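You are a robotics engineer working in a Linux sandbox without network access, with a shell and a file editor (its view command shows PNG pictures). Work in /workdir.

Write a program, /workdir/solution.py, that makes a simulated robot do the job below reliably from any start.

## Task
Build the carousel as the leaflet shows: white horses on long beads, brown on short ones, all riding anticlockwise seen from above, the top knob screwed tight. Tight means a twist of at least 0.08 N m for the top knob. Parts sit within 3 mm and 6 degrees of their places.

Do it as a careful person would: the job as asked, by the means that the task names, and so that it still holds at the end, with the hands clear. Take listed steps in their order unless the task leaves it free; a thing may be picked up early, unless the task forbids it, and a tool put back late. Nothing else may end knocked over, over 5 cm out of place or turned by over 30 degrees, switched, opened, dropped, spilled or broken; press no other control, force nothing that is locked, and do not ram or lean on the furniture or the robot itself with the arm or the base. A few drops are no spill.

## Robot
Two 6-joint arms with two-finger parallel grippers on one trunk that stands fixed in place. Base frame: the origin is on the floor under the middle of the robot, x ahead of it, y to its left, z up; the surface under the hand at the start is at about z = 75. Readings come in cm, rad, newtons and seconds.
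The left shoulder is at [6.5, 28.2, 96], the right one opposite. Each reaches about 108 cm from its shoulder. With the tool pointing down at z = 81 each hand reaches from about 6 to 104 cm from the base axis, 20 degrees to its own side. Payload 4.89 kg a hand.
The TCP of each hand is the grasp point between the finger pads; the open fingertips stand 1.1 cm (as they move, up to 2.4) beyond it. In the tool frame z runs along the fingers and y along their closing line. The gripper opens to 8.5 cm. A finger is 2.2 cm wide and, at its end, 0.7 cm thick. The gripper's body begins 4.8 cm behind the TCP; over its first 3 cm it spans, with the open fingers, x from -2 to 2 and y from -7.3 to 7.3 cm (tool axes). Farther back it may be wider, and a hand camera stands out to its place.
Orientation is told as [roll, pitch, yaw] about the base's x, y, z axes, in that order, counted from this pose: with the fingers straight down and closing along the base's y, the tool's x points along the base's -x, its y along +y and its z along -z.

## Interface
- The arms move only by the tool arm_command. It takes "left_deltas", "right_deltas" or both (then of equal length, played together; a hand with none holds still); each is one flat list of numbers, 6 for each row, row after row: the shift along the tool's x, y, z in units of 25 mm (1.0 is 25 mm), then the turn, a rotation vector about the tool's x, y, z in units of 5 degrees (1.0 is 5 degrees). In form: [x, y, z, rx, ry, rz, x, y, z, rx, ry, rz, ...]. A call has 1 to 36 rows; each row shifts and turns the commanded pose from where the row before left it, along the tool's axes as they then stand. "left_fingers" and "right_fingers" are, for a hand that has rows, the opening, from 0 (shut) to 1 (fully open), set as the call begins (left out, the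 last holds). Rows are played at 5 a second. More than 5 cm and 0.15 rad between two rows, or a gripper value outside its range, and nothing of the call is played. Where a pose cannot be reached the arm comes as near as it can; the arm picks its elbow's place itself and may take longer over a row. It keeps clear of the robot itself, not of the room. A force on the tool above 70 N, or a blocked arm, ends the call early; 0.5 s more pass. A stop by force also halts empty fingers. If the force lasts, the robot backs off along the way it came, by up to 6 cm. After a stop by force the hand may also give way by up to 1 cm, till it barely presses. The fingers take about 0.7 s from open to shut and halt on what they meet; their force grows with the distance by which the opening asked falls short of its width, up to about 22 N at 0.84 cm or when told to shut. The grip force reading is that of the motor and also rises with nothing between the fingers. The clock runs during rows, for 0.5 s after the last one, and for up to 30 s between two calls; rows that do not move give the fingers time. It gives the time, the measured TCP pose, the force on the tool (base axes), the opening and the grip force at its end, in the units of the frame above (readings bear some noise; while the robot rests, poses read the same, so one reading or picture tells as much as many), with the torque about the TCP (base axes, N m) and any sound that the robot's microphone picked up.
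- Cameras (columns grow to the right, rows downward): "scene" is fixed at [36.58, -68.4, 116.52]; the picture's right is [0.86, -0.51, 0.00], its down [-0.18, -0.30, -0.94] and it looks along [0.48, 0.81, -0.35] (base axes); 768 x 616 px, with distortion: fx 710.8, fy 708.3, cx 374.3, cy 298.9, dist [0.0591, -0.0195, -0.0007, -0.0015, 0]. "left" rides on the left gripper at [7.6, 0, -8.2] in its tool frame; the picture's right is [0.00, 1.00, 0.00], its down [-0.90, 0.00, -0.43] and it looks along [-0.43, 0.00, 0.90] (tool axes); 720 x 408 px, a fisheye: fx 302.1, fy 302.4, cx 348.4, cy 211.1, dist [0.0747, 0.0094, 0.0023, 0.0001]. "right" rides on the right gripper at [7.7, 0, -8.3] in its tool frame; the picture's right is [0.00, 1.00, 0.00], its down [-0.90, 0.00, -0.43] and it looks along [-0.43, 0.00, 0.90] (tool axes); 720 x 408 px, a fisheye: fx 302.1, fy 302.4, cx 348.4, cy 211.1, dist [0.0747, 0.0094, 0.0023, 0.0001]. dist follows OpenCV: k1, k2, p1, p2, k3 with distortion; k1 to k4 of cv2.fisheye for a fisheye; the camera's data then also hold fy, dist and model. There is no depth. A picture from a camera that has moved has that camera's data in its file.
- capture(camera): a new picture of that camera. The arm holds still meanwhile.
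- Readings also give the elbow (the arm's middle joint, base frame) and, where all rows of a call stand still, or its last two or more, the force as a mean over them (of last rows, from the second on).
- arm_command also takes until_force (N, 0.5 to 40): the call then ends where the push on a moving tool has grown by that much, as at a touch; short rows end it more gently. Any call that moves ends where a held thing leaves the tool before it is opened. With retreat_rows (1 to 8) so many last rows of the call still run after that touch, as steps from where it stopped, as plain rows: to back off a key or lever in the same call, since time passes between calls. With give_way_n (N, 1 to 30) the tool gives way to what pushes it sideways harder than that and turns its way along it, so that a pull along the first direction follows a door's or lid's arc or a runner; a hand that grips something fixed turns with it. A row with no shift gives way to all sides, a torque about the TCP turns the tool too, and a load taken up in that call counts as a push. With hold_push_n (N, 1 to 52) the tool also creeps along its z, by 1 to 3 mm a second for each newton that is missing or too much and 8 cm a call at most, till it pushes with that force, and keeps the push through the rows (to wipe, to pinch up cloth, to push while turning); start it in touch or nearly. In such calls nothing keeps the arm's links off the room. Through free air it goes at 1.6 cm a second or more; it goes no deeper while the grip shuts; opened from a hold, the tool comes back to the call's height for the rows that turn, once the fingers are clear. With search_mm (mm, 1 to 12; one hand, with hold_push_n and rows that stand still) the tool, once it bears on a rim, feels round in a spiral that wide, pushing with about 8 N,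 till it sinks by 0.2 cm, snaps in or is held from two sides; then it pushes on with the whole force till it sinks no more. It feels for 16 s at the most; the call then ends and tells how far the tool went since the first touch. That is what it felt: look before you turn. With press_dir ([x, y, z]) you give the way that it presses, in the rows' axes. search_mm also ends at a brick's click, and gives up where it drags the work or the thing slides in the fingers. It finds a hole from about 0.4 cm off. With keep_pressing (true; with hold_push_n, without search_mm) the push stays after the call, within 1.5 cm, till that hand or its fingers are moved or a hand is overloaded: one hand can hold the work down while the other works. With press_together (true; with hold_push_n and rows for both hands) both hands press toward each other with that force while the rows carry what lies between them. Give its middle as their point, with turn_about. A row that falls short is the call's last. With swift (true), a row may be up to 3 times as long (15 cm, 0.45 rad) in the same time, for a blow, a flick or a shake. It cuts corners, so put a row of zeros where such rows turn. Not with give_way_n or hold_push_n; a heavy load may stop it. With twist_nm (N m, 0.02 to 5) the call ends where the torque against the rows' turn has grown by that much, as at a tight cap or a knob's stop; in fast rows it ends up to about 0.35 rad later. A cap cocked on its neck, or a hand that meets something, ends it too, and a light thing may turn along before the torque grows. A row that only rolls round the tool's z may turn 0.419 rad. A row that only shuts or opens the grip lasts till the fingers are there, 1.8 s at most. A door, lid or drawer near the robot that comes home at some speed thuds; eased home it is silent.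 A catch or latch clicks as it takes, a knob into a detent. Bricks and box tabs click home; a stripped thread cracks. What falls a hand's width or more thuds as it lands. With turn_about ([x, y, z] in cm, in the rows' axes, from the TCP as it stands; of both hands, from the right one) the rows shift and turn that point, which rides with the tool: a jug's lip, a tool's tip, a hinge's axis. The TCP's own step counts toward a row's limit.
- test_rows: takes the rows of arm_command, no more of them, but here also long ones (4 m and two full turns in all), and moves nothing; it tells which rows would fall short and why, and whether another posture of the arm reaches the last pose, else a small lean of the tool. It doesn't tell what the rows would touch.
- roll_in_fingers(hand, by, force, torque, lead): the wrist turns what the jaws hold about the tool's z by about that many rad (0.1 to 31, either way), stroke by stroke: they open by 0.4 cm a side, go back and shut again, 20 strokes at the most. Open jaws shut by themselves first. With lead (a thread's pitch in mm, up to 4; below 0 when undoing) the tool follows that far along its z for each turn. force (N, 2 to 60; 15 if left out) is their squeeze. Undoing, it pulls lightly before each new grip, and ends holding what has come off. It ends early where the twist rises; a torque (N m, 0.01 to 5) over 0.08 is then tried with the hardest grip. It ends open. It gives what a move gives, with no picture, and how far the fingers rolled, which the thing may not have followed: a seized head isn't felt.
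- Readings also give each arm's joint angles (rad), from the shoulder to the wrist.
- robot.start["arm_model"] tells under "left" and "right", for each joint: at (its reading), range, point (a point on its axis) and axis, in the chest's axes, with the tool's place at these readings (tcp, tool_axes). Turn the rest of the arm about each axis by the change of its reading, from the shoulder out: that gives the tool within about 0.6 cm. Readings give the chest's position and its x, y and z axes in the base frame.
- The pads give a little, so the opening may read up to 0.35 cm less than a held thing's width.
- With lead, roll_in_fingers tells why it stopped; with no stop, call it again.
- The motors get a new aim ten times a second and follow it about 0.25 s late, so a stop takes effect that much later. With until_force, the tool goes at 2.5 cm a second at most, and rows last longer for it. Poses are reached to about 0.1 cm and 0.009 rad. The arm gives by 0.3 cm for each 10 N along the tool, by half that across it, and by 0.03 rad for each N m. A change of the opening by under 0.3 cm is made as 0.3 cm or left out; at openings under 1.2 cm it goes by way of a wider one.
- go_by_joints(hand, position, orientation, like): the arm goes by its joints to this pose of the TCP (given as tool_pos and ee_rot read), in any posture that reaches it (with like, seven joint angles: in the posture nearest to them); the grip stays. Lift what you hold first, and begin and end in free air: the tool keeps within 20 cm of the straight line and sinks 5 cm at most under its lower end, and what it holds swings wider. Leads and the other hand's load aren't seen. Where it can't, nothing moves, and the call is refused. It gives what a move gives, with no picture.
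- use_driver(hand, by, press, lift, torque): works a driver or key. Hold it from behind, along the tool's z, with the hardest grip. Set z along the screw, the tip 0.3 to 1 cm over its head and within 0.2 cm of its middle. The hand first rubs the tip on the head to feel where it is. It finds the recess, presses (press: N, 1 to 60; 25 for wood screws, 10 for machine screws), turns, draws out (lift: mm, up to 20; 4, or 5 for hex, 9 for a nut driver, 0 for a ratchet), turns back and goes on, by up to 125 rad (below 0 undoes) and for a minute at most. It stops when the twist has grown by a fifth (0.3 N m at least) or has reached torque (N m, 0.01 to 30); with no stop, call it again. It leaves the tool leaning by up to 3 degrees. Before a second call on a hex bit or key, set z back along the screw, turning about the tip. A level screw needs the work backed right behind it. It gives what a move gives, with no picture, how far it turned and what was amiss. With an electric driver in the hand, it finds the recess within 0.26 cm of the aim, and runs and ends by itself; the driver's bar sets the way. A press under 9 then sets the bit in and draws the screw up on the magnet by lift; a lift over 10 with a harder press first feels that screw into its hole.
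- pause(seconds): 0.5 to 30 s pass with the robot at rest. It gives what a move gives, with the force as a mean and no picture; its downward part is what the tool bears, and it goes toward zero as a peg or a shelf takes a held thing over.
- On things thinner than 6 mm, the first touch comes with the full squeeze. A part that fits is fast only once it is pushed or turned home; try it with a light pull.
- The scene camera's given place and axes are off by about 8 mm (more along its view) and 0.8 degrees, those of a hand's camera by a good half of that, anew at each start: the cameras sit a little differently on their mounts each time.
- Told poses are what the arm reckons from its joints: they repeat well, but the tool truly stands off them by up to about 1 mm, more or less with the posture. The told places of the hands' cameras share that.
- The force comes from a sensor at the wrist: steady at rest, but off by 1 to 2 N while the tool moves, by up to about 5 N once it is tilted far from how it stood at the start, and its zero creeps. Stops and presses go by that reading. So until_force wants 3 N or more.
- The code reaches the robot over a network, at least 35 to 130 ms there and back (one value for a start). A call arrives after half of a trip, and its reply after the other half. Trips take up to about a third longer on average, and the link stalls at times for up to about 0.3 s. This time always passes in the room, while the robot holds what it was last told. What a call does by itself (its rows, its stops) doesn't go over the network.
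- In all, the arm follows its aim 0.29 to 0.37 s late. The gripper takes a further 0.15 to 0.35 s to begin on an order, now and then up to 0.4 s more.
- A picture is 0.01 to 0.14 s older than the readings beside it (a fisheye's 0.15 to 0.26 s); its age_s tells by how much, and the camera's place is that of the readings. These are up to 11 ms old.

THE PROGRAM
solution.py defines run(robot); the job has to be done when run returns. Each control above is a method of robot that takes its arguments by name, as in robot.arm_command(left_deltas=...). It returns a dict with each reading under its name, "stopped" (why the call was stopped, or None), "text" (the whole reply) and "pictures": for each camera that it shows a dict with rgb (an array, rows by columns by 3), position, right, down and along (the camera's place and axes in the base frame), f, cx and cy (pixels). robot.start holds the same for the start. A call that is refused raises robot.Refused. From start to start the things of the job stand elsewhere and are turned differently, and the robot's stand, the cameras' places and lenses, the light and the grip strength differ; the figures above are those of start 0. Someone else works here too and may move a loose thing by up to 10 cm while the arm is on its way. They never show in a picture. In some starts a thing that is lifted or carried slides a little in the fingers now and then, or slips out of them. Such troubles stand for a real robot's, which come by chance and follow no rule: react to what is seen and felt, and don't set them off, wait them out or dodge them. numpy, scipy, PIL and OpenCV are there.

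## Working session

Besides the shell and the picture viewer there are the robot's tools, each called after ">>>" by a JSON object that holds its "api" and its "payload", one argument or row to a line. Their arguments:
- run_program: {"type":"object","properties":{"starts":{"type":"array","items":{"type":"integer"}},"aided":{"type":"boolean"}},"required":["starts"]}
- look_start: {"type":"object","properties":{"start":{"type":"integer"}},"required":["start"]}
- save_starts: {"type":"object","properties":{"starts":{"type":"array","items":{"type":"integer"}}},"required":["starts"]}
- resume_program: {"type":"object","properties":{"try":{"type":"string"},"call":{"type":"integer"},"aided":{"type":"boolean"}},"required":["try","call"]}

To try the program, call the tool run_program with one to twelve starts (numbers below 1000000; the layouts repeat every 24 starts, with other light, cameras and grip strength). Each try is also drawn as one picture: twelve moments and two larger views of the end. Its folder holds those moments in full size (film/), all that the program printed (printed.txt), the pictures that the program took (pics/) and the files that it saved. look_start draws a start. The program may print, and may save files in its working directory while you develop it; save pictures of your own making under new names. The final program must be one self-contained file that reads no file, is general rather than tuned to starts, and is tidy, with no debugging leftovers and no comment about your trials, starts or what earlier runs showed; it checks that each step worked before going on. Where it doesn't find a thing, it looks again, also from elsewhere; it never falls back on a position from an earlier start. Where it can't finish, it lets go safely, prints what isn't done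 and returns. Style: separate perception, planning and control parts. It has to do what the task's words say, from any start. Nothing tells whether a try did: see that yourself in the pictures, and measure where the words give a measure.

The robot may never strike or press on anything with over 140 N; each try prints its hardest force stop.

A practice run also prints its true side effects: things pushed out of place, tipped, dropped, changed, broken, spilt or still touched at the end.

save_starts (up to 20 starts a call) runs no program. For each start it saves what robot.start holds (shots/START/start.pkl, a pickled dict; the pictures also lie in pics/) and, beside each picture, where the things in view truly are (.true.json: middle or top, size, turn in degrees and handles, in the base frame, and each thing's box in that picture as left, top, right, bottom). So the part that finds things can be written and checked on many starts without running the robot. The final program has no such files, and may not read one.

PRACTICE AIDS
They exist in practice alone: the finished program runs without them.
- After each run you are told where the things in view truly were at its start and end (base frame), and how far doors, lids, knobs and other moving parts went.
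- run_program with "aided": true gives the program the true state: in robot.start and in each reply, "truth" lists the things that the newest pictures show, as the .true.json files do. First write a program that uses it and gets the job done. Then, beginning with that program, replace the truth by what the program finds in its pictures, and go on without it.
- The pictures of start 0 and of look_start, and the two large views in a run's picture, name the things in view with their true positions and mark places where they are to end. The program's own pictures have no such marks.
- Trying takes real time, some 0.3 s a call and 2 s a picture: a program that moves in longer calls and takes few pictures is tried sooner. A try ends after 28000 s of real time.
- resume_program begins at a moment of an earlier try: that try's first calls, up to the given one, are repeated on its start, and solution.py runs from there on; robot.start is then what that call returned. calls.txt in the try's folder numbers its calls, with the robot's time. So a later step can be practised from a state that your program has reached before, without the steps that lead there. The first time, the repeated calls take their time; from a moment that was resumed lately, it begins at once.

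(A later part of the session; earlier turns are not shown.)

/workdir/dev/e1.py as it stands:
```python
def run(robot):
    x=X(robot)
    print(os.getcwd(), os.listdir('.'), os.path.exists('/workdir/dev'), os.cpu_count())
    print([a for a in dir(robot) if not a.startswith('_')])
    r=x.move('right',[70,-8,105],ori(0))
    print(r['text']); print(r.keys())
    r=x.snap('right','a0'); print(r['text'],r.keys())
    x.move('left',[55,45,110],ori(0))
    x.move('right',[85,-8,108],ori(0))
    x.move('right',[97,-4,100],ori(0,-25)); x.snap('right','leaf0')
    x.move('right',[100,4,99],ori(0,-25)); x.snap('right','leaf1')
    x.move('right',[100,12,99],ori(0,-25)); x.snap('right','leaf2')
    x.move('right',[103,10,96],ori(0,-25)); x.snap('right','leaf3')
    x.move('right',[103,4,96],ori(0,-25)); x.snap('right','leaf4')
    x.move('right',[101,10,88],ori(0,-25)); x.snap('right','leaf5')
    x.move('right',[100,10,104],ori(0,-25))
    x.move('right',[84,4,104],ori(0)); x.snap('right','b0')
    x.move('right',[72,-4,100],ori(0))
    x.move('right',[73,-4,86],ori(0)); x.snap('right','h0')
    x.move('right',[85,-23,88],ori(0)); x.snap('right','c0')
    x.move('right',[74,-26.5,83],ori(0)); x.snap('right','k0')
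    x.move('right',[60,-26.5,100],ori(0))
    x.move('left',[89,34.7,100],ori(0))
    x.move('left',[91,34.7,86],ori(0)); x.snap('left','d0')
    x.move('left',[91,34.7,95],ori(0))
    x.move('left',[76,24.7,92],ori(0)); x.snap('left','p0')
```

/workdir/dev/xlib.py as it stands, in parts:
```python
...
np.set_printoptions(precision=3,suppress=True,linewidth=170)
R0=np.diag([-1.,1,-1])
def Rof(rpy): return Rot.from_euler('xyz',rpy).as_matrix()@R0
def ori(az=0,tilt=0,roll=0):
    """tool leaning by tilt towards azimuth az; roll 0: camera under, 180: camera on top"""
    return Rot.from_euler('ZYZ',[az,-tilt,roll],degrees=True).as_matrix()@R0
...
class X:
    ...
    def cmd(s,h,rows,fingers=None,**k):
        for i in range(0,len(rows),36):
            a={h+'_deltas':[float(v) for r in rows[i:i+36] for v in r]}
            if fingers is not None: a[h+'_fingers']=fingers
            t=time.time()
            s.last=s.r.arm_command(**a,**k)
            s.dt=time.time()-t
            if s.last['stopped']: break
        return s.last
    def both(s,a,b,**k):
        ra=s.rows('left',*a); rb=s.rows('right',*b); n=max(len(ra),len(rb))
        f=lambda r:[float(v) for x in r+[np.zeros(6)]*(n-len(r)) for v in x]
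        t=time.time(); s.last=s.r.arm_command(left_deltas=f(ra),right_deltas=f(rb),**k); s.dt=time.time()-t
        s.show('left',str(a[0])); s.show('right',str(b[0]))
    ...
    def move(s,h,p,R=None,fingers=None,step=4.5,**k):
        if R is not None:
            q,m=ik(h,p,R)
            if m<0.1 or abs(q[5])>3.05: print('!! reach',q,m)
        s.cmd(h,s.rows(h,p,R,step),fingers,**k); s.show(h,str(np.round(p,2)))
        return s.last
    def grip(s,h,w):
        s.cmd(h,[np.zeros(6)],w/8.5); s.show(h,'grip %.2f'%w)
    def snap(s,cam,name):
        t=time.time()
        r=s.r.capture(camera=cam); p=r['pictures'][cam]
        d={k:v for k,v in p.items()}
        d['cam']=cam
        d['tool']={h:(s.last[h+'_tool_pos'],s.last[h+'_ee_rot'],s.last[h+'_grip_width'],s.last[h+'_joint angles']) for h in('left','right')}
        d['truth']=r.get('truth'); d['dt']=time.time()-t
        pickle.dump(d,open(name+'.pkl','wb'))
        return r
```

```bash
cd /workdir; cat > dev/c1.py <<'E'
import pickle,numpy as np,cv2,time,sys
from scipy.spatial.transform import Rotation as Rot
from scipy.optimize import least_squares
np.set_printoptions(precision=3,suppress=True,linewidth=170)
a=np.arcsin(.43)
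M=np.array([[0,-np.cos(a),-np.sin(a)],[1,0,0],[0,-np.sin(a),np.cos(a)]])
m0=np.array([7.68,0,-8.29])
def rays(p,uv):
    x=(uv[:,0]-p['cx'])/p['f'];y=(uv[:,1]-p['cy'])/p['fy'];r=np.hypot(x,y)+1e-12;k=p['dist'];t=r.copy()
    for _ in range(8):
        t2=t*t; t-=(t*(1+t2*(k[0]+t2*(k[1]+t2*(k[2]+t2*k[3]))))-r)/(1+t2*(3*k[0]+t2*(5*k[1]+t2*(7*k[2]+t2*9*k[3]))))
    return np.c_[x/r*np.sin(t),y/r*np.sin(t),np.cos(t)]
def feats(p):
    g=cv2.cvtColor(p['rgb'],cv2.COLOR_RGB2GRAY)
    g=cv2.createCLAHE(2.0,(6,4)).apply(g)
    mask=np.full(g.shape,255,np.uint8); v,u=np.mgrid[:g.shape[0],:g.shape[1]]
    mask[np.hypot(u-p['cx'],v-p['cy'])>350]=0
    mask[(v>245)&(abs(u-p['cx'])>70)]=0; mask[v>370]=0
    k,d=cv2.SIFT_create(1500,contrastThreshold=0.02,enable_precise_upscale=True).detectAndCompute(g,mask)
    d=np.sqrt(d/d.sum(1,keepdims=True))
    return rays(p,np.array([x.pt for x in k])),d
def run(s,h,idx=range(7),mode='cam'):
    P=[pickle.load(open(f'runs/004_start{s}/{h[0].upper()}{i}.pkl','rb')) for i in idx]
    F=[feats(p) for p in P]
    R=np.array([np.c_[p['right'],p['down'],p['along']] for p in P]); R=Rot.from_matrix(R).as_matrix(); C=np.array([p['position'] for p in P])
    if mode=='tool': C=np.array([p['tool'][h][0]+r@M.T@m0 for p,r in zip(P,R)])
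    I=[];J=[];A=[];B=[]
    for i in range(len(P)):
        for j in range(i):
            S=F[i][1]@F[j][1].T; b=S.argmax(1); s1=S[np.arange(len(b)),b]; mut=S.argmax(0)[b]==np.arange(len(b)); S[np.arange(len(b)),b]=0
            ok=mut&((1-s1)<0.7*(1-S.max(1)))
            I+=[i]*ok.sum();J+=[j]*ok.sum();A.append(F[i][0][ok]);B.append(F[j][0][b[ok]])
    I=np.array(I);J=np.array(J);A=np.vstack(A);B=np.vstack(B)
    def res(x):
        Rr=R@Rot.from_rotvec(x[3:6]).as_matrix(); Cc=C+R@x[:3]
        a=np.einsum('nij,nj->ni',Rr[I],A);b=np.einsum('nij,nj->ni',Rr[J],B);t=Cc[J]-Cc[I]
        na=np.cross(t,a);nb=np.cross(t,b)
        return 302*(na*b).sum(1)/np.sqrt((na**2).sum(1)+(nb**2).sum(1))
    x=np.zeros(6)
    for sc,cut in((3,15),(1,4),(.4,2)):
        ok=abs(res(x))<cut
        o=least_squares(lambda x:res(x)[ok],x,loss='cauchy',f_scale=sc,x_scale=[1,1,1,.02,.02,.02]);x=o.x
    cov=np.linalg.inv(o.jac.T@o.jac)*.4**2
    print(s,h,mode,len(P),'n',len(I),ok.sum(),'med %.3f'%np.median(abs(res(x)[ok])),M@x[:3],np.degrees(x[3:]),'sd',np.sqrt(np.diag(cov))[:3])
    return x
if __name__=='__main__':
  out={}
  for s in (0,7,11,14,20,22):
    for h in('left','right'):
        out[s,h]=run(s,h)
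        if s<12: run(s,h,mode='tool'); run(s,h,[0,1,2,6])
  pickle.dump(out,open('dev/cal004.pkl','wb'))
E
time python3 dev/c1.py
```

```text
0 left cam 7 n 2298 1474 med 0.434 [ 0.581  0.611 -1.325] [ 0.154 -0.148 -0.194] sd [0.013 0.031 0.03 ]
0 left tool 7 n 2298 1470 med 0.424 [ 0.535  0.639 -1.23 ] [ 0.167 -0.166 -0.18 ] sd [0.013 0.03  0.03 ]
0 left cam 4 n 749 451 med 0.266 [0.368 0.7   0.663] [ 0.343 -0.533  0.736] sd [0.02  0.088 0.108]
0 right cam 7 n 1948 1178 med 0.468 [ 0.352  0.235 -0.652] [-0.281 -0.067  0.198] sd [0.009 0.037 0.03 ]
0 right tool 7 n 1948 1175 med 0.514 [ 0.316  0.206 -0.731] [-0.276 -0.04   0.106] sd [0.009 0.039 0.031]
0 right cam 4 n 666 411 med 0.361 [ 0.384  0.241 -0.231] [-0.295  0.027 -0.16 ] sd [0.022 0.098 0.101]
7 left cam 7 n 2426 1551 med 0.549 [-0.471  0.268 -0.475] [-0.42  -0.452  0.39 ] sd [0.013 0.035 0.032]
7 left tool 7 n 2426 1464 med 0.604 [-0.571  0.282 -0.683] [-0.22  -0.5    0.494] sd [0.004 0.03  0.038]
7 left cam 4 n 823 550 med 0.439 [-0.16   0.33   0.897] [-0.981 -0.614  0.738] sd [0.017 0.105 0.102]
7 right cam 7 n 1893 1106 med 0.378 [-0.015 -0.051  0.138] [-0.16  -0.12  -0.168] sd [0.017 0.034 0.028]
7 right tool 7 n 1893 1106 med 0.362 [-0.038 -0.022  0.1  ] [-0.155 -0.183 -0.114] sd [0.015 0.032 0.028]
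7 right cam 4 n 614 349 med 0.274 [ 0.026 -0.088  0.505] [-0.142 -0.011 -0.275] sd [0.024 0.104 0.104]
11 left cam 7 n 1977 1266 med 0.477 [ 0.623  0.466 -0.046] [0.363 0.085 0.365] sd [0.011 0.032 0.03 ]
11 left tool 7 n 1977 1258 med 0.484 [ 0.646  0.453 -0.002] [0.359 0.099 0.346] sd [0.011 0.032 0.03 ]
11 left cam 4 n 721 492 med 0.269 [ 0.512  0.406 -0.311] [0.538 0.145 0.477] sd [0.019 0.106 0.085]
11 right cam 7 n 1951 1228 med 0.492 [ 0.76   0.142 -0.178] [-0.379 -0.293 -0.074] sd [0.019 0.034 0.03 ]
11 right tool 7 n 1951 1226 med 0.447 [ 0.74   0.114 -0.168] [-0.394 -0.288 -0.053] sd [0.018 0.033 0.029]
11 right cam 4 n 623 370 med 0.275 [ 0.644  0.099 -0.55 ] [-0.106 -0.208 -0.12 ] sd [0.025 0.075 0.07 ]
14 left cam 7 n 2162 1380 med 0.281 [ 0.016  0.171 -0.633] [ 0.056  0.454 -0.337] sd [0.014 0.021 0.025]
14 right cam 7 n 2136 1400 med 0.303 [-0.016  0.037  0.198] [-0.147  0.198 -0.164] sd [0.011 0.027 0.025]
20 left cam 7 n 2209 1436 med 0.257 [0.24  0.49  0.144] [ 0.281 -0.159  0.298] sd [0.014 0.025 0.022]
20 right cam 7 n 2166 1390 med 0.279 [ 0.005  0.369 -0.871] [ 0.251  0.229 -0.653] sd [0.011 0.026 0.024]
22 left cam 7 n 1800 1099 med 0.379 [-0.25  -0.055 -0.484] [ 0.422 -0.449 -0.59 ] sd [0.015 0.027 0.03 ]
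22 right cam 7 n 2363 1614 med 0.315 [-0.465 -0.094 -0.059] [-0.368  0.456 -0.189] sd [0.01  0.024 0.022]
real	0m13.517s
user	0m20.702s
sys	0m1.160s
```

```bash
cd /workdir; python3 - <<'E'
s=open('dev/xlib.py').read()
s=s.replace("R0=np.diag","""import builtins
def print(*a): 
    with open('log.txt','a') as f: builtins.print(*a,file=f)
R0=np.diag""",1)
s=s.replace("""        t=time.time()
        r=s.r.capture""","""        if settle: s.last=s.r.pause(seconds=0.5)
        t=time.time()
        r=s.r.capture""").replace("def snap(s,cam,name):","def snap(s,cam,name,settle=True):")
open('dev/xlib.py','w').write(s)
E
cat > dev/e3.py <<'E'
def run(robot):
    x=X(robot)
    V=[([68,22,106],-10,0,0),([84,24,102],-15,22,0),([88,14,104],-20,28,25),([80,26,102],0,10,-50),([74,24,100],0,0,-100),([70,22,104],0,0,-160),([82,20,102],-20,30,-140)]
    for i,(p,az,t,r) in enumerate(V):
        pr=[p[0],-p[1],p[2]]
        x.both((p,ori(az,t,r)),(pr,ori(-az,t,-r)))
        x.snap('left',f'L{i}'); x.snap('right',f'R{i}',False)
    x.both(([55,25,104],ori(0,0,-70)),([55,-20,104],ori(0,0,70)))
    x.both(([55,8,100],ori(0,0,0)),([45,-15,112],ori(0,20,0)))
    x.move('right',[47,-5,112],ori(58,58,0))
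    k=0
    for roll,ws in ((58,[8.5,5,2,0]),(148,[0]),(-32,[0,8.5]),(-122,[8.5,2])):
        if roll<0: x.move('left',[55,8,100],ori(0,0,roll+80))
        x.move('left',[55,8,100],ori(0,0,roll))
        for w in ws:
            x.grip('left',w); x.snap('right',f'G{k}'); k+=1
    x.move('left',[55,45,110],ori(0,0,0),1.0)
    x.move('right',[55,-5,105],ori(0,30,0))
    x.move('right',[65,-3.2,84],ori(-6,60,0)); x.snap('right','H0')
    x.move('right',[69,-3.2,86],ori(-6,45,0)); x.snap('right','H1')
    x.move('right',[72,-4,90],ori(0,0,0))
    x.move('right',[79,-4,84.5],ori(0,0,0)); x.snap('right','H2')
    x.move('right',[72,-4,84.5],ori(0,0,80)); x.snap('right','H3')
    x.move('right',[72,-4,84.5],ori(0,0,0))
    x.move('right',[72,-4,84.5],ori(0,0,-80)); x.snap('right','H4')
    x.move('right',[72,-10,92],ori(0,0,0))
    x.move('right',[82,0,97],ori(20,40,0)); x.snap('right','S0')
    x.move('right',[80,-1,88],ori(20,45,0)); x.snap('right','S1')
    x.move('right',[70,-20,95],ori(0,30,0))
    x.move('right',[72,-26,84],ori(0,50,0)); x.snap('right','K0')
    x.move('right',[62,-25,90],ori(0,50,0))
    x.move('right',[60,-25,82],ori(0,50,0)); x.snap('right','B0')
    x.move('right',[60,-25,100],ori(0,0,0))
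E
cat dev/xlib.py dev/e3.py > solution.py
```

```text
(no output)
```

>>> {"api": "run_program", "payload": {
  "starts": [0]
}}

```text
start 0: the program ran to its end; ended at 107 s after 99 calls; force stops 0; side effects: none; picture: runs/005_start0/film.png
truly, at the start (base frame, cm): carousel deck middle [89.3, 34.7, 77.6], turned 143.0 degrees; centre column middle [66.6, 23.4, 80.1], turned -167.0 degrees; striped canopy middle [86.5, -23.0, 78.1], turned -90.0 degrees; carousel pole middle [74.0, 29.5, 81.2], turned -90.0 degrees; long bead middle [98.8, 11.5, 76.5], turned 108.0 degrees; carousel horse middle [71.8, -3.9, 78.7], turned 84.0 degrees; carousel pole middle [74.0, 24.5, 81.2], turned -90.0 degrees; short bead middle [98.1, -11.5, 75.7], turned -91.0 degrees; carousel horse middle [79.9, 16.2, 78.7], turned -61.0 degrees; carousel pole middle [74.0, 19.5, 81.2], turned -90.0 degrees; long bead middle [64.3, -25.3, 77.4], turned 178.0 degrees; carousel horse middle [66.4, 9.0, 78.7], turned -15.0 degrees; carousel pole middle [74.0, 14.5, 81.2], turned -90.0 degrees; short bead middle [69.6, 2.6, 76.6], turned -30.0 degrees; carousel horse middle [67.7, 15.1, 78.7], turned 40.0 degrees; top knob middle [74.0, -26.5, 77.8], turned -90.0 degrees
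truly, at the end (base frame, cm): carousel deck middle [89.3, 34.7, 77.6], turned 143.0 degrees; centre column middle [66.6, 23.4, 80.1], turned -167.0 degrees; striped canopy middle [86.5, -23.0, 78.1], turned -90.0 degrees; carousel pole middle [74.0, 29.5, 81.2], turned -90.0 degrees; long bead middle [98.8, 11.5, 76.5], turned 108.0 degrees; carousel horse middle [71.8, -3.9, 78.7], turned 84.0 degrees; carousel pole middle [74.0, 24.5, 81.2], turned -90.0 degrees; short bead middle [98.1, -11.5, 75.7], turned -91.0 degrees; carousel horse middle [79.9, 16.2, 78.7], turned -61.0 degrees; carousel pole middle [74.0, 19.5, 81.2], turned -90.0 degrees; long bead middle [64.3, -25.3, 77.4], turned 178.0 degrees; carousel horse middle [66.4, 9.0, 78.7], turned -15.0 degrees; carousel pole middle [74.0, 14.5, 81.2], turned -90.0 degrees; short bead middle [69.6, 2.6, 76.6], turned -30.0 degrees; carousel horse middle [67.7, 15.1, 78.7], turned 40.0 degrees; top knob middle [74.0, -26.5, 77.8], turned -90.0 degrees
```

```bash
cd /workdir; D=$(ls -d runs/*|tail -1); echo $D; grep -v "None" $D/log.txt | cut -c1-150; cat > dev/mont.py <<'E'
import sys,pickle,numpy as np,cv2
d,cols,sc=sys.argv[1],int(sys.argv[2]),float(sys.argv[3]); ims=[]
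for n in sys.argv[4:]:
    fl=n.endswith('~'); n=n.rstrip('~')
    im=pickle.load(open(f'{d}/{n}.pkl','rb'))['rgb'][:,:,::-1]
    ims.append(cv2.resize(im[::-1,::-1] if fl else im,(int(720*sc),int(408*sc)),interpolation=cv2.INTER_CUBIC))
while len(ims)%cols: ims.append(ims[0]*0)
cv2.imwrite('/workdir/v/a.png',np.vstack([np.hstack(ims[i:i+cols]) for i in range(0,len(ims),cols)]))
E
python3 dev/mont.py $D 3 .9 G0~ G1~ G2~ G3~ G4~ G5~ G6~ G7~ G8~ H0~ H1~ H2
```

```text
runs/005_start0
```

View /workdir/v/a.png

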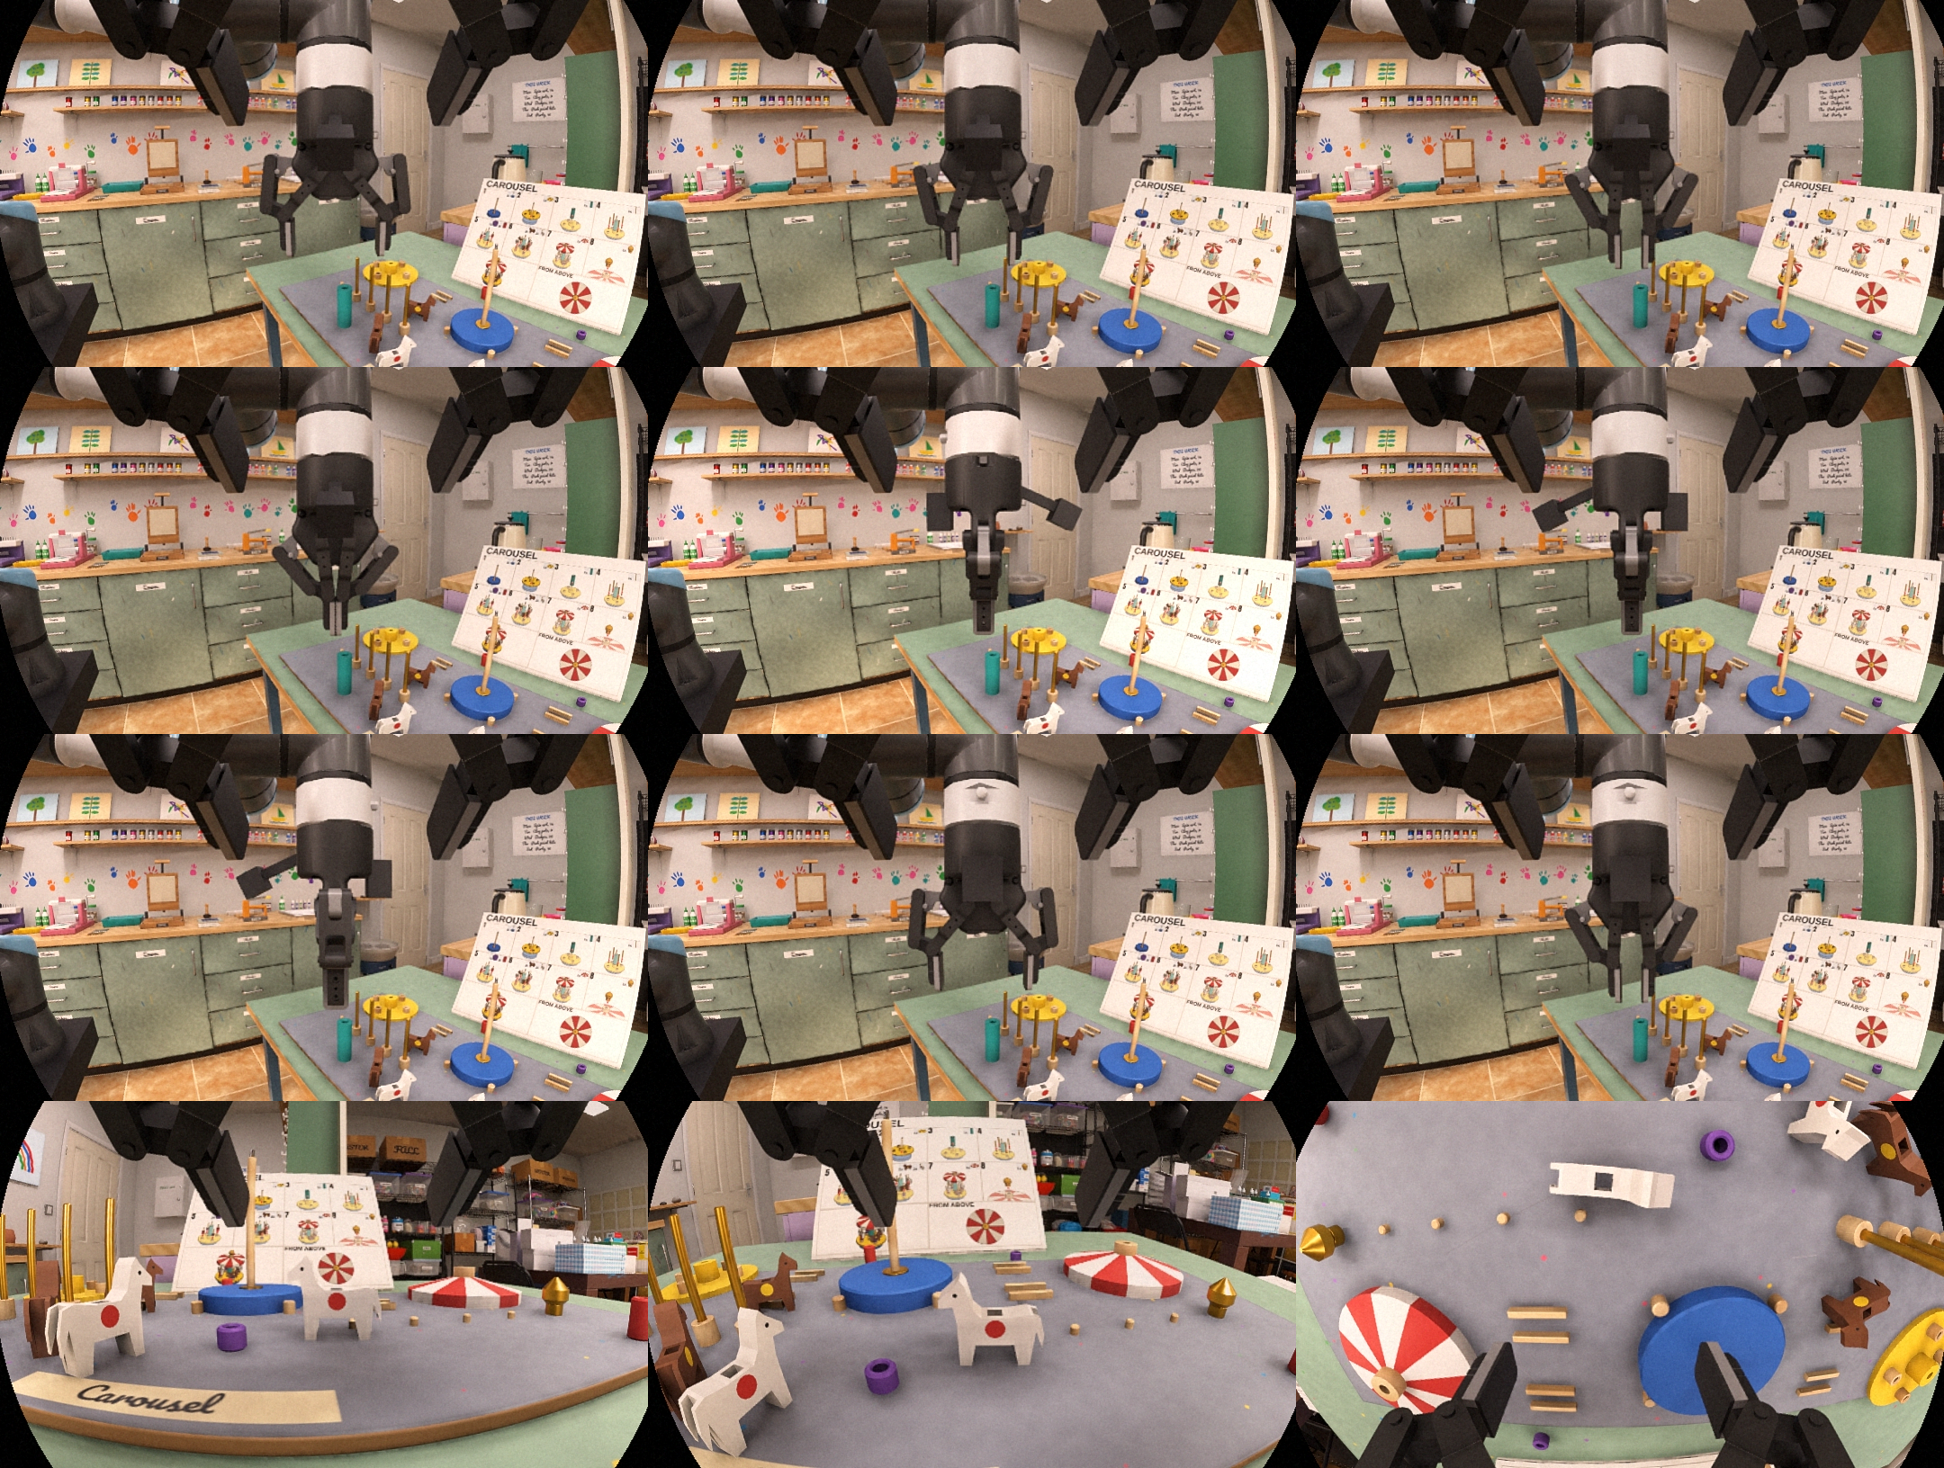

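```bash
cd /workdir; sed -i "s#runs/004_start{s}#{D}#; s#def run(s,h,idx=range(7),mode='cam'):#def run(D,h,idx=range(7),mode='cam'):\n    s=D[-6:]#; s#out\[s,h\]=run(s,h)#out[s,h]=run(f'runs/004_start{s}',h)#" dev/c1.py; cat > dev/meas.py <<'E'
import sys; sys.path.insert(0,'/workdir/dev')
from c1 import *
D='runs/005_start0'
import os
if not os.path.exists('dev/cal005.pkl'):
    cal={}
    for h in('left','right'):
        cal[h]=run(D,h); run(D,h,mode='tool'); run(D,h,[0,1,2,6])
    pickle.dump(cal,open('dev/cal005.pkl','wb'))
cal=pickle.load(open('dev/cal005.pkl','rb'))
def load(n,D=D):
    p=pickle.load(open(f'{D}/{n}.pkl','rb')); x=cal[p['cam']]
    R=Rot.from_matrix(np.c_[p['right'],p['down'],p['along']]).as_matrix()
    p['C']=p['position']+R@x[:3]; p['R']=R@Rot.from_rotvec(x[3:]).as_matrix(); p['Rt']=R@M.T; p['T']=p['position']-p['Rt']@m0
    return p
def proj(p,X):
    c=(X-p['C'])@p['R']; r=np.hypot(c[...,0],c[...,1])+1e-12; t=np.arctan2(r,c[...,2]); k=p['dist']; t2=t*t
    s=t*(1+t2*(k[0]+t2*(k[1]+t2*(k[2]+t2*k[3]))))/r
    return np.stack([p['cx']+p['f']*c[...,0]*s,p['cy']+p['fy']*c[...,1]*s],-1)
def ortho(p,o,a,b,ra,rb,s,gam=1,step=1):
    """plane through o, a to the right, b upward; s px per cm"""
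    A,B=np.meshgrid(np.arange(ra[0],ra[1],1/s),np.arange(rb[1],rb[0],-1/s))
    uv=proj(p,np.array(o)+A[...,None]*np.array(a)+B[...,None]*np.array(b)).astype(np.float32)
    im=cv2.remap(p['rgb'][:,:,::-1],uv[...,0],uv[...,1],cv2.INTER_CUBIC); im=(255*(im/255.)**gam).astype(np.uint8); g=im.copy()
    for i in np.arange(np.ceil(ra[0]),ra[1],step):
        u=int(round((i-ra[0])*s)); cv2.line(g,(u,0),(u,9999),(0,255,0) if i else (0,0,255),1); cv2.putText(im,'%g'%i,(u+1,10),0,.35,(255,0,0),1)
    for i in np.arange(np.ceil(rb[0]),rb[1],step):
        v=int(round((rb[1]-i)*s)); cv2.line(g,(0,v),(9999,v),(0,255,0) if i else (0,0,255),1); cv2.putText(im,'%g'%i,(1,v-1),0,.35,(255,0,0),1)
    return cv2.addWeighted(im,.7,g,.3,0)
E
cat > dev/m1.py <<'E'
from meas import *
ims=[]
for n,ax,r in (('G0',1,8),('G1',1,8),('G2',1,8),('G4',0,10),('G6',0,10),('G7',1,8)):
    p=load(n); t=p['tool']['left']; R=Rot.from_euler('xyz',t[1]).as_matrix()@np.diag([-1,1,-1]); print(n,t[2])
    ims.append(ortho(p,t[0],R[:,ax],-R[:,2],(-r-.5,r+.5) if ax else (-7,10),(-3.5,17),34,.55))
cv2.imwrite('v/a.png',np.vstack([np.hstack(ims[:3]),np.hstack(ims[3:])]))
E
python3 dev/m1.py
```

```text
start0 left cam 7 n 2351 1580 med 0.233 [ 0.547  0.547 -1.031] [ 0.111 -0.077 -0.403] sd [0.011 0.018 0.019]
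start0 left tool 7 n 2351 1580 med 0.226 [ 0.525  0.547 -0.971] [ 0.121 -0.075 -0.376] sd [0.01  0.022 0.019]
start0 left cam 4 n 770 513 med 0.226 [ 0.517  0.548 -1.095] [ 0.123 -0.06  -0.415] sd [0.019 0.081 0.077]
start0 right cam 7 n 1894 1141 med 0.278 [ 0.41   0.252 -0.173] [-0.41  -0.059  0.14 ] sd [0.007 0.032 0.026]
start0 right tool 7 n 1894 1139 med 0.262 [ 0.376  0.25  -0.192] [-0.362 -0.007  0.071] sd [0.008 0.03  0.025]
start0 right cam 4 n 667 399 med 0.244 [ 0.386  0.231 -0.284] [-0.342 -0.039  0.204] sd [0.02  0.065 0.07 ]
G0 8.51
G1 5.04
G2 2.03
G4 0.0
G6 8.51
G7 8.51
```

View /workdir/v/a.png

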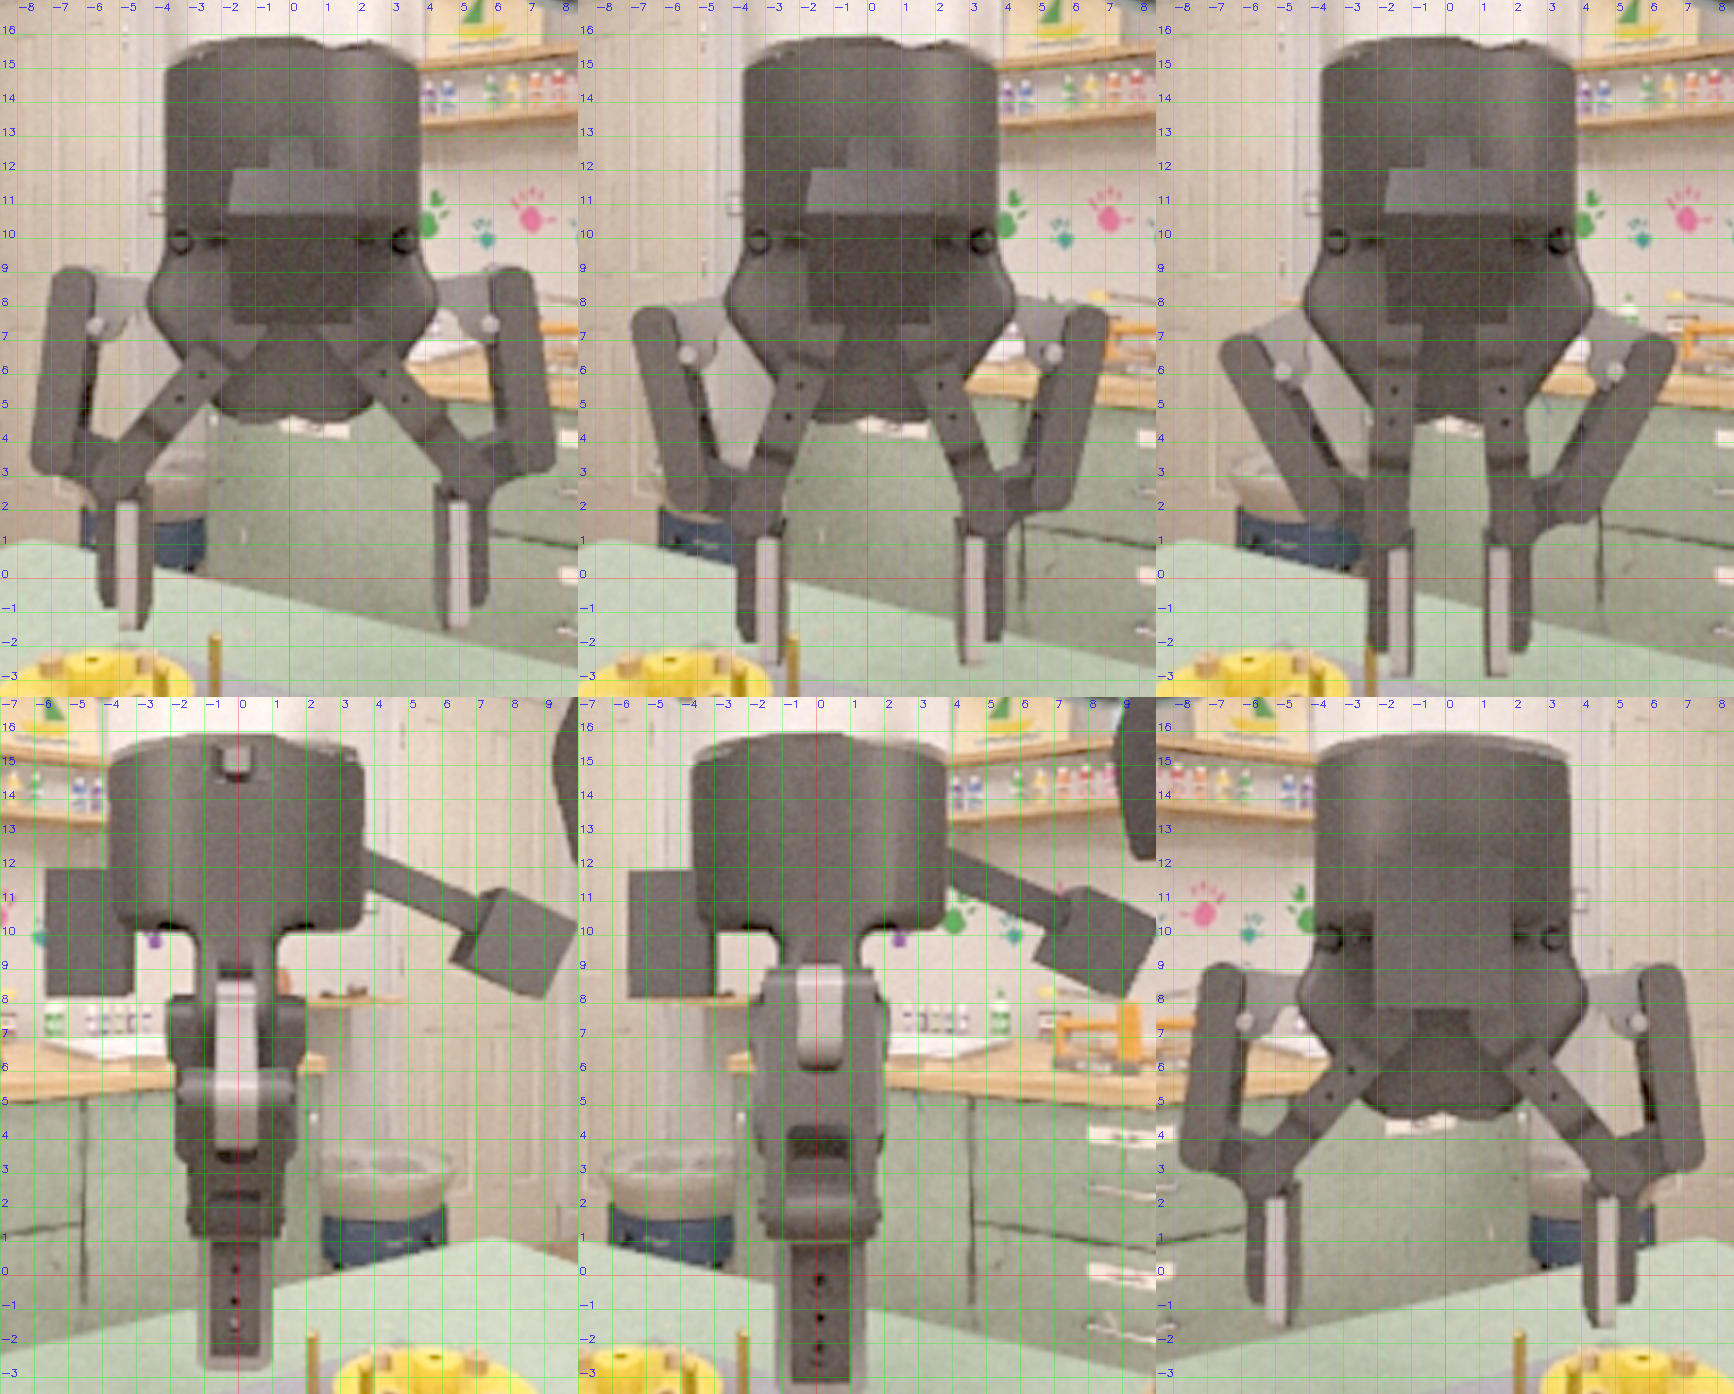

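```bash
cd /workdir; cat > dev/m1.py <<'E'
from meas import *
y=np.radians(84); a=np.array([np.cos(y),np.sin(y),0]); n=np.array([-a[1],a[0],0]); z=np.array([0,0,1.]); o=np.array([71.8,-3.9,75.9])
ims=[ortho(load(k),o+n*.75,a,z,(-4,4),(-1,7),75,1.8,.5) for k in('H0','H1')]
ims.append(ortho(load('H2'),o+z*3.3,a,n,(-4,4),(-4,4),75,1.8,.5))
im2=[ortho(load(k),o+z*3.3,a,n,(-4,4),(-4,4),75,1.8,.5) for k in('H3','H4')]
y=np.radians(-15); a=np.array([np.cos(y),np.sin(y),0]); n=np.array([-a[1],a[0],0]);o=np.array([66.4,9.0,75.9])
im2.append(ortho(load('H0'),o-n*.75,a,z,(-4,4),(-1,7),75,1.3,.5))
cv2.imwrite('v/a.png',np.vstack([np.hstack(ims),np.hstack(im2)]))
E
python3 dev/m1.py
```

```text
(no output)
```

View /workdir/v/a.png

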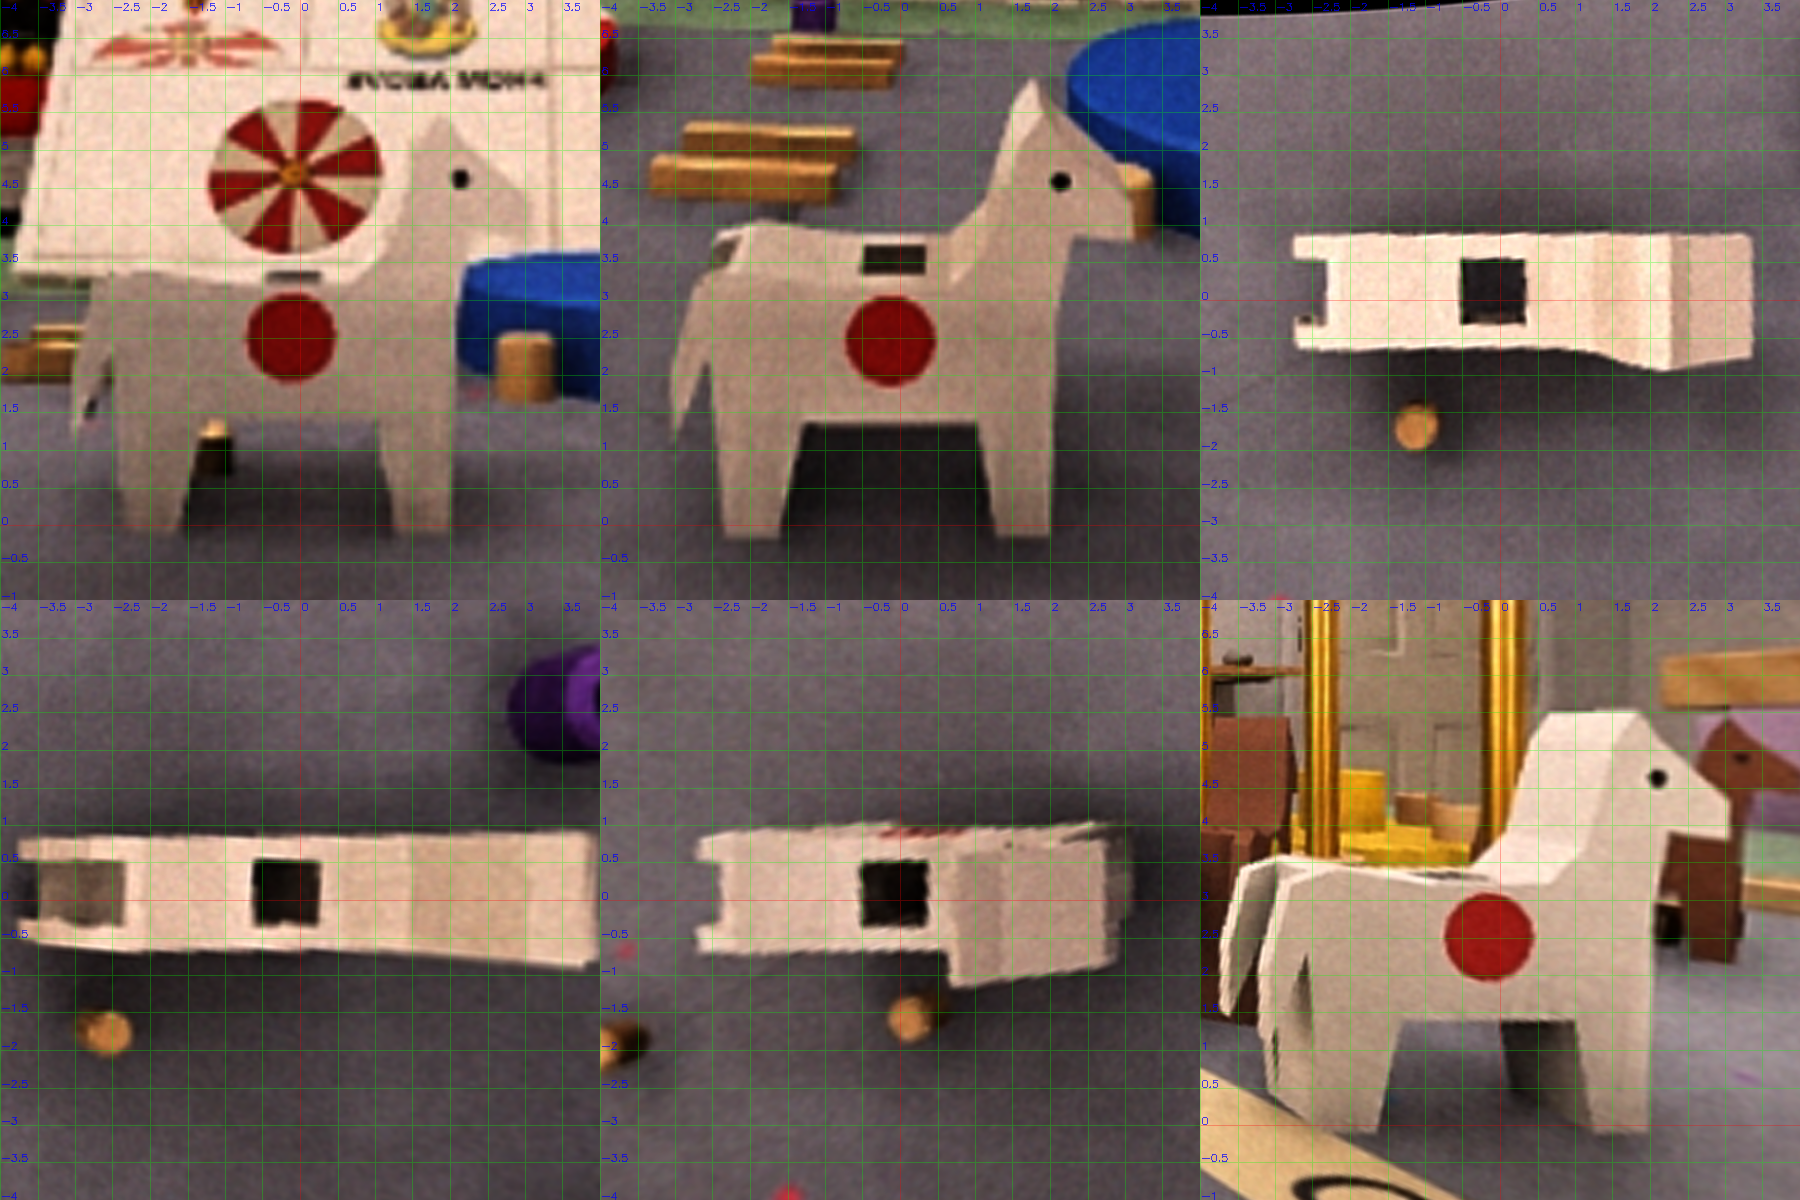

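```bash
cd /workdir; cat > dev/m1.py <<'E'
from meas import *
z=np.array([0,0,1.])
def side(k,o,ra,rb,s,step=.5,D=D,g=1):
    p=load(k,D); o=np.array(o,float); d=o-p['C']; a=np.cross(d,z); a/=np.linalg.norm(a); print(k,p['C'],np.linalg.norm(d))
    return ortho(p,o,a,z,ra,rb,s,g,step)
ims=[side('S1',[86.5,4.5,75.9],(-6.5,3.5),(-2,13),60),side('S0',[86.5,4.5,75.9],(-3,3),(10,19),100),side('H0',[86.5,4.5,75.9],(-6.5,6.5),(-1,18.5),46.15,1)[:900,:600]]
im2=[side('K0',[74,-26.5,75.9],(-3,3),(-1,5),100),side('B0',[64.3,-25.3,75.9],(-3,3),(-1,5),100),side('K0',[86.5,-23,75.9],(-9,9),(-7,11),33.33,1)[:600,:600]]
ims=[cv2.resize(i,(600,900)) for i in ims];im2=[cv2.resize(i,(600,600)) for i in im2]
cv2.imwrite('v/a.png',np.vstack([np.hstack(ims),np.hstack(im2)]))
E
python3 dev/m1.py
```

```text
S1 [68.895 -4.814 88.396] 23.512098599694514
S0 [70.943 -3.841 98.361] 28.56716235453636
H0 [53.661 -2.035 81.221] 33.9030377801172
K0 [ 60.174 -25.757  83.378] 15.735638688916861
B0 [ 48.232 -24.891  81.348] 16.971459167973588
K0 [ 60.174 -25.757  83.378] 27.505408164821123
```

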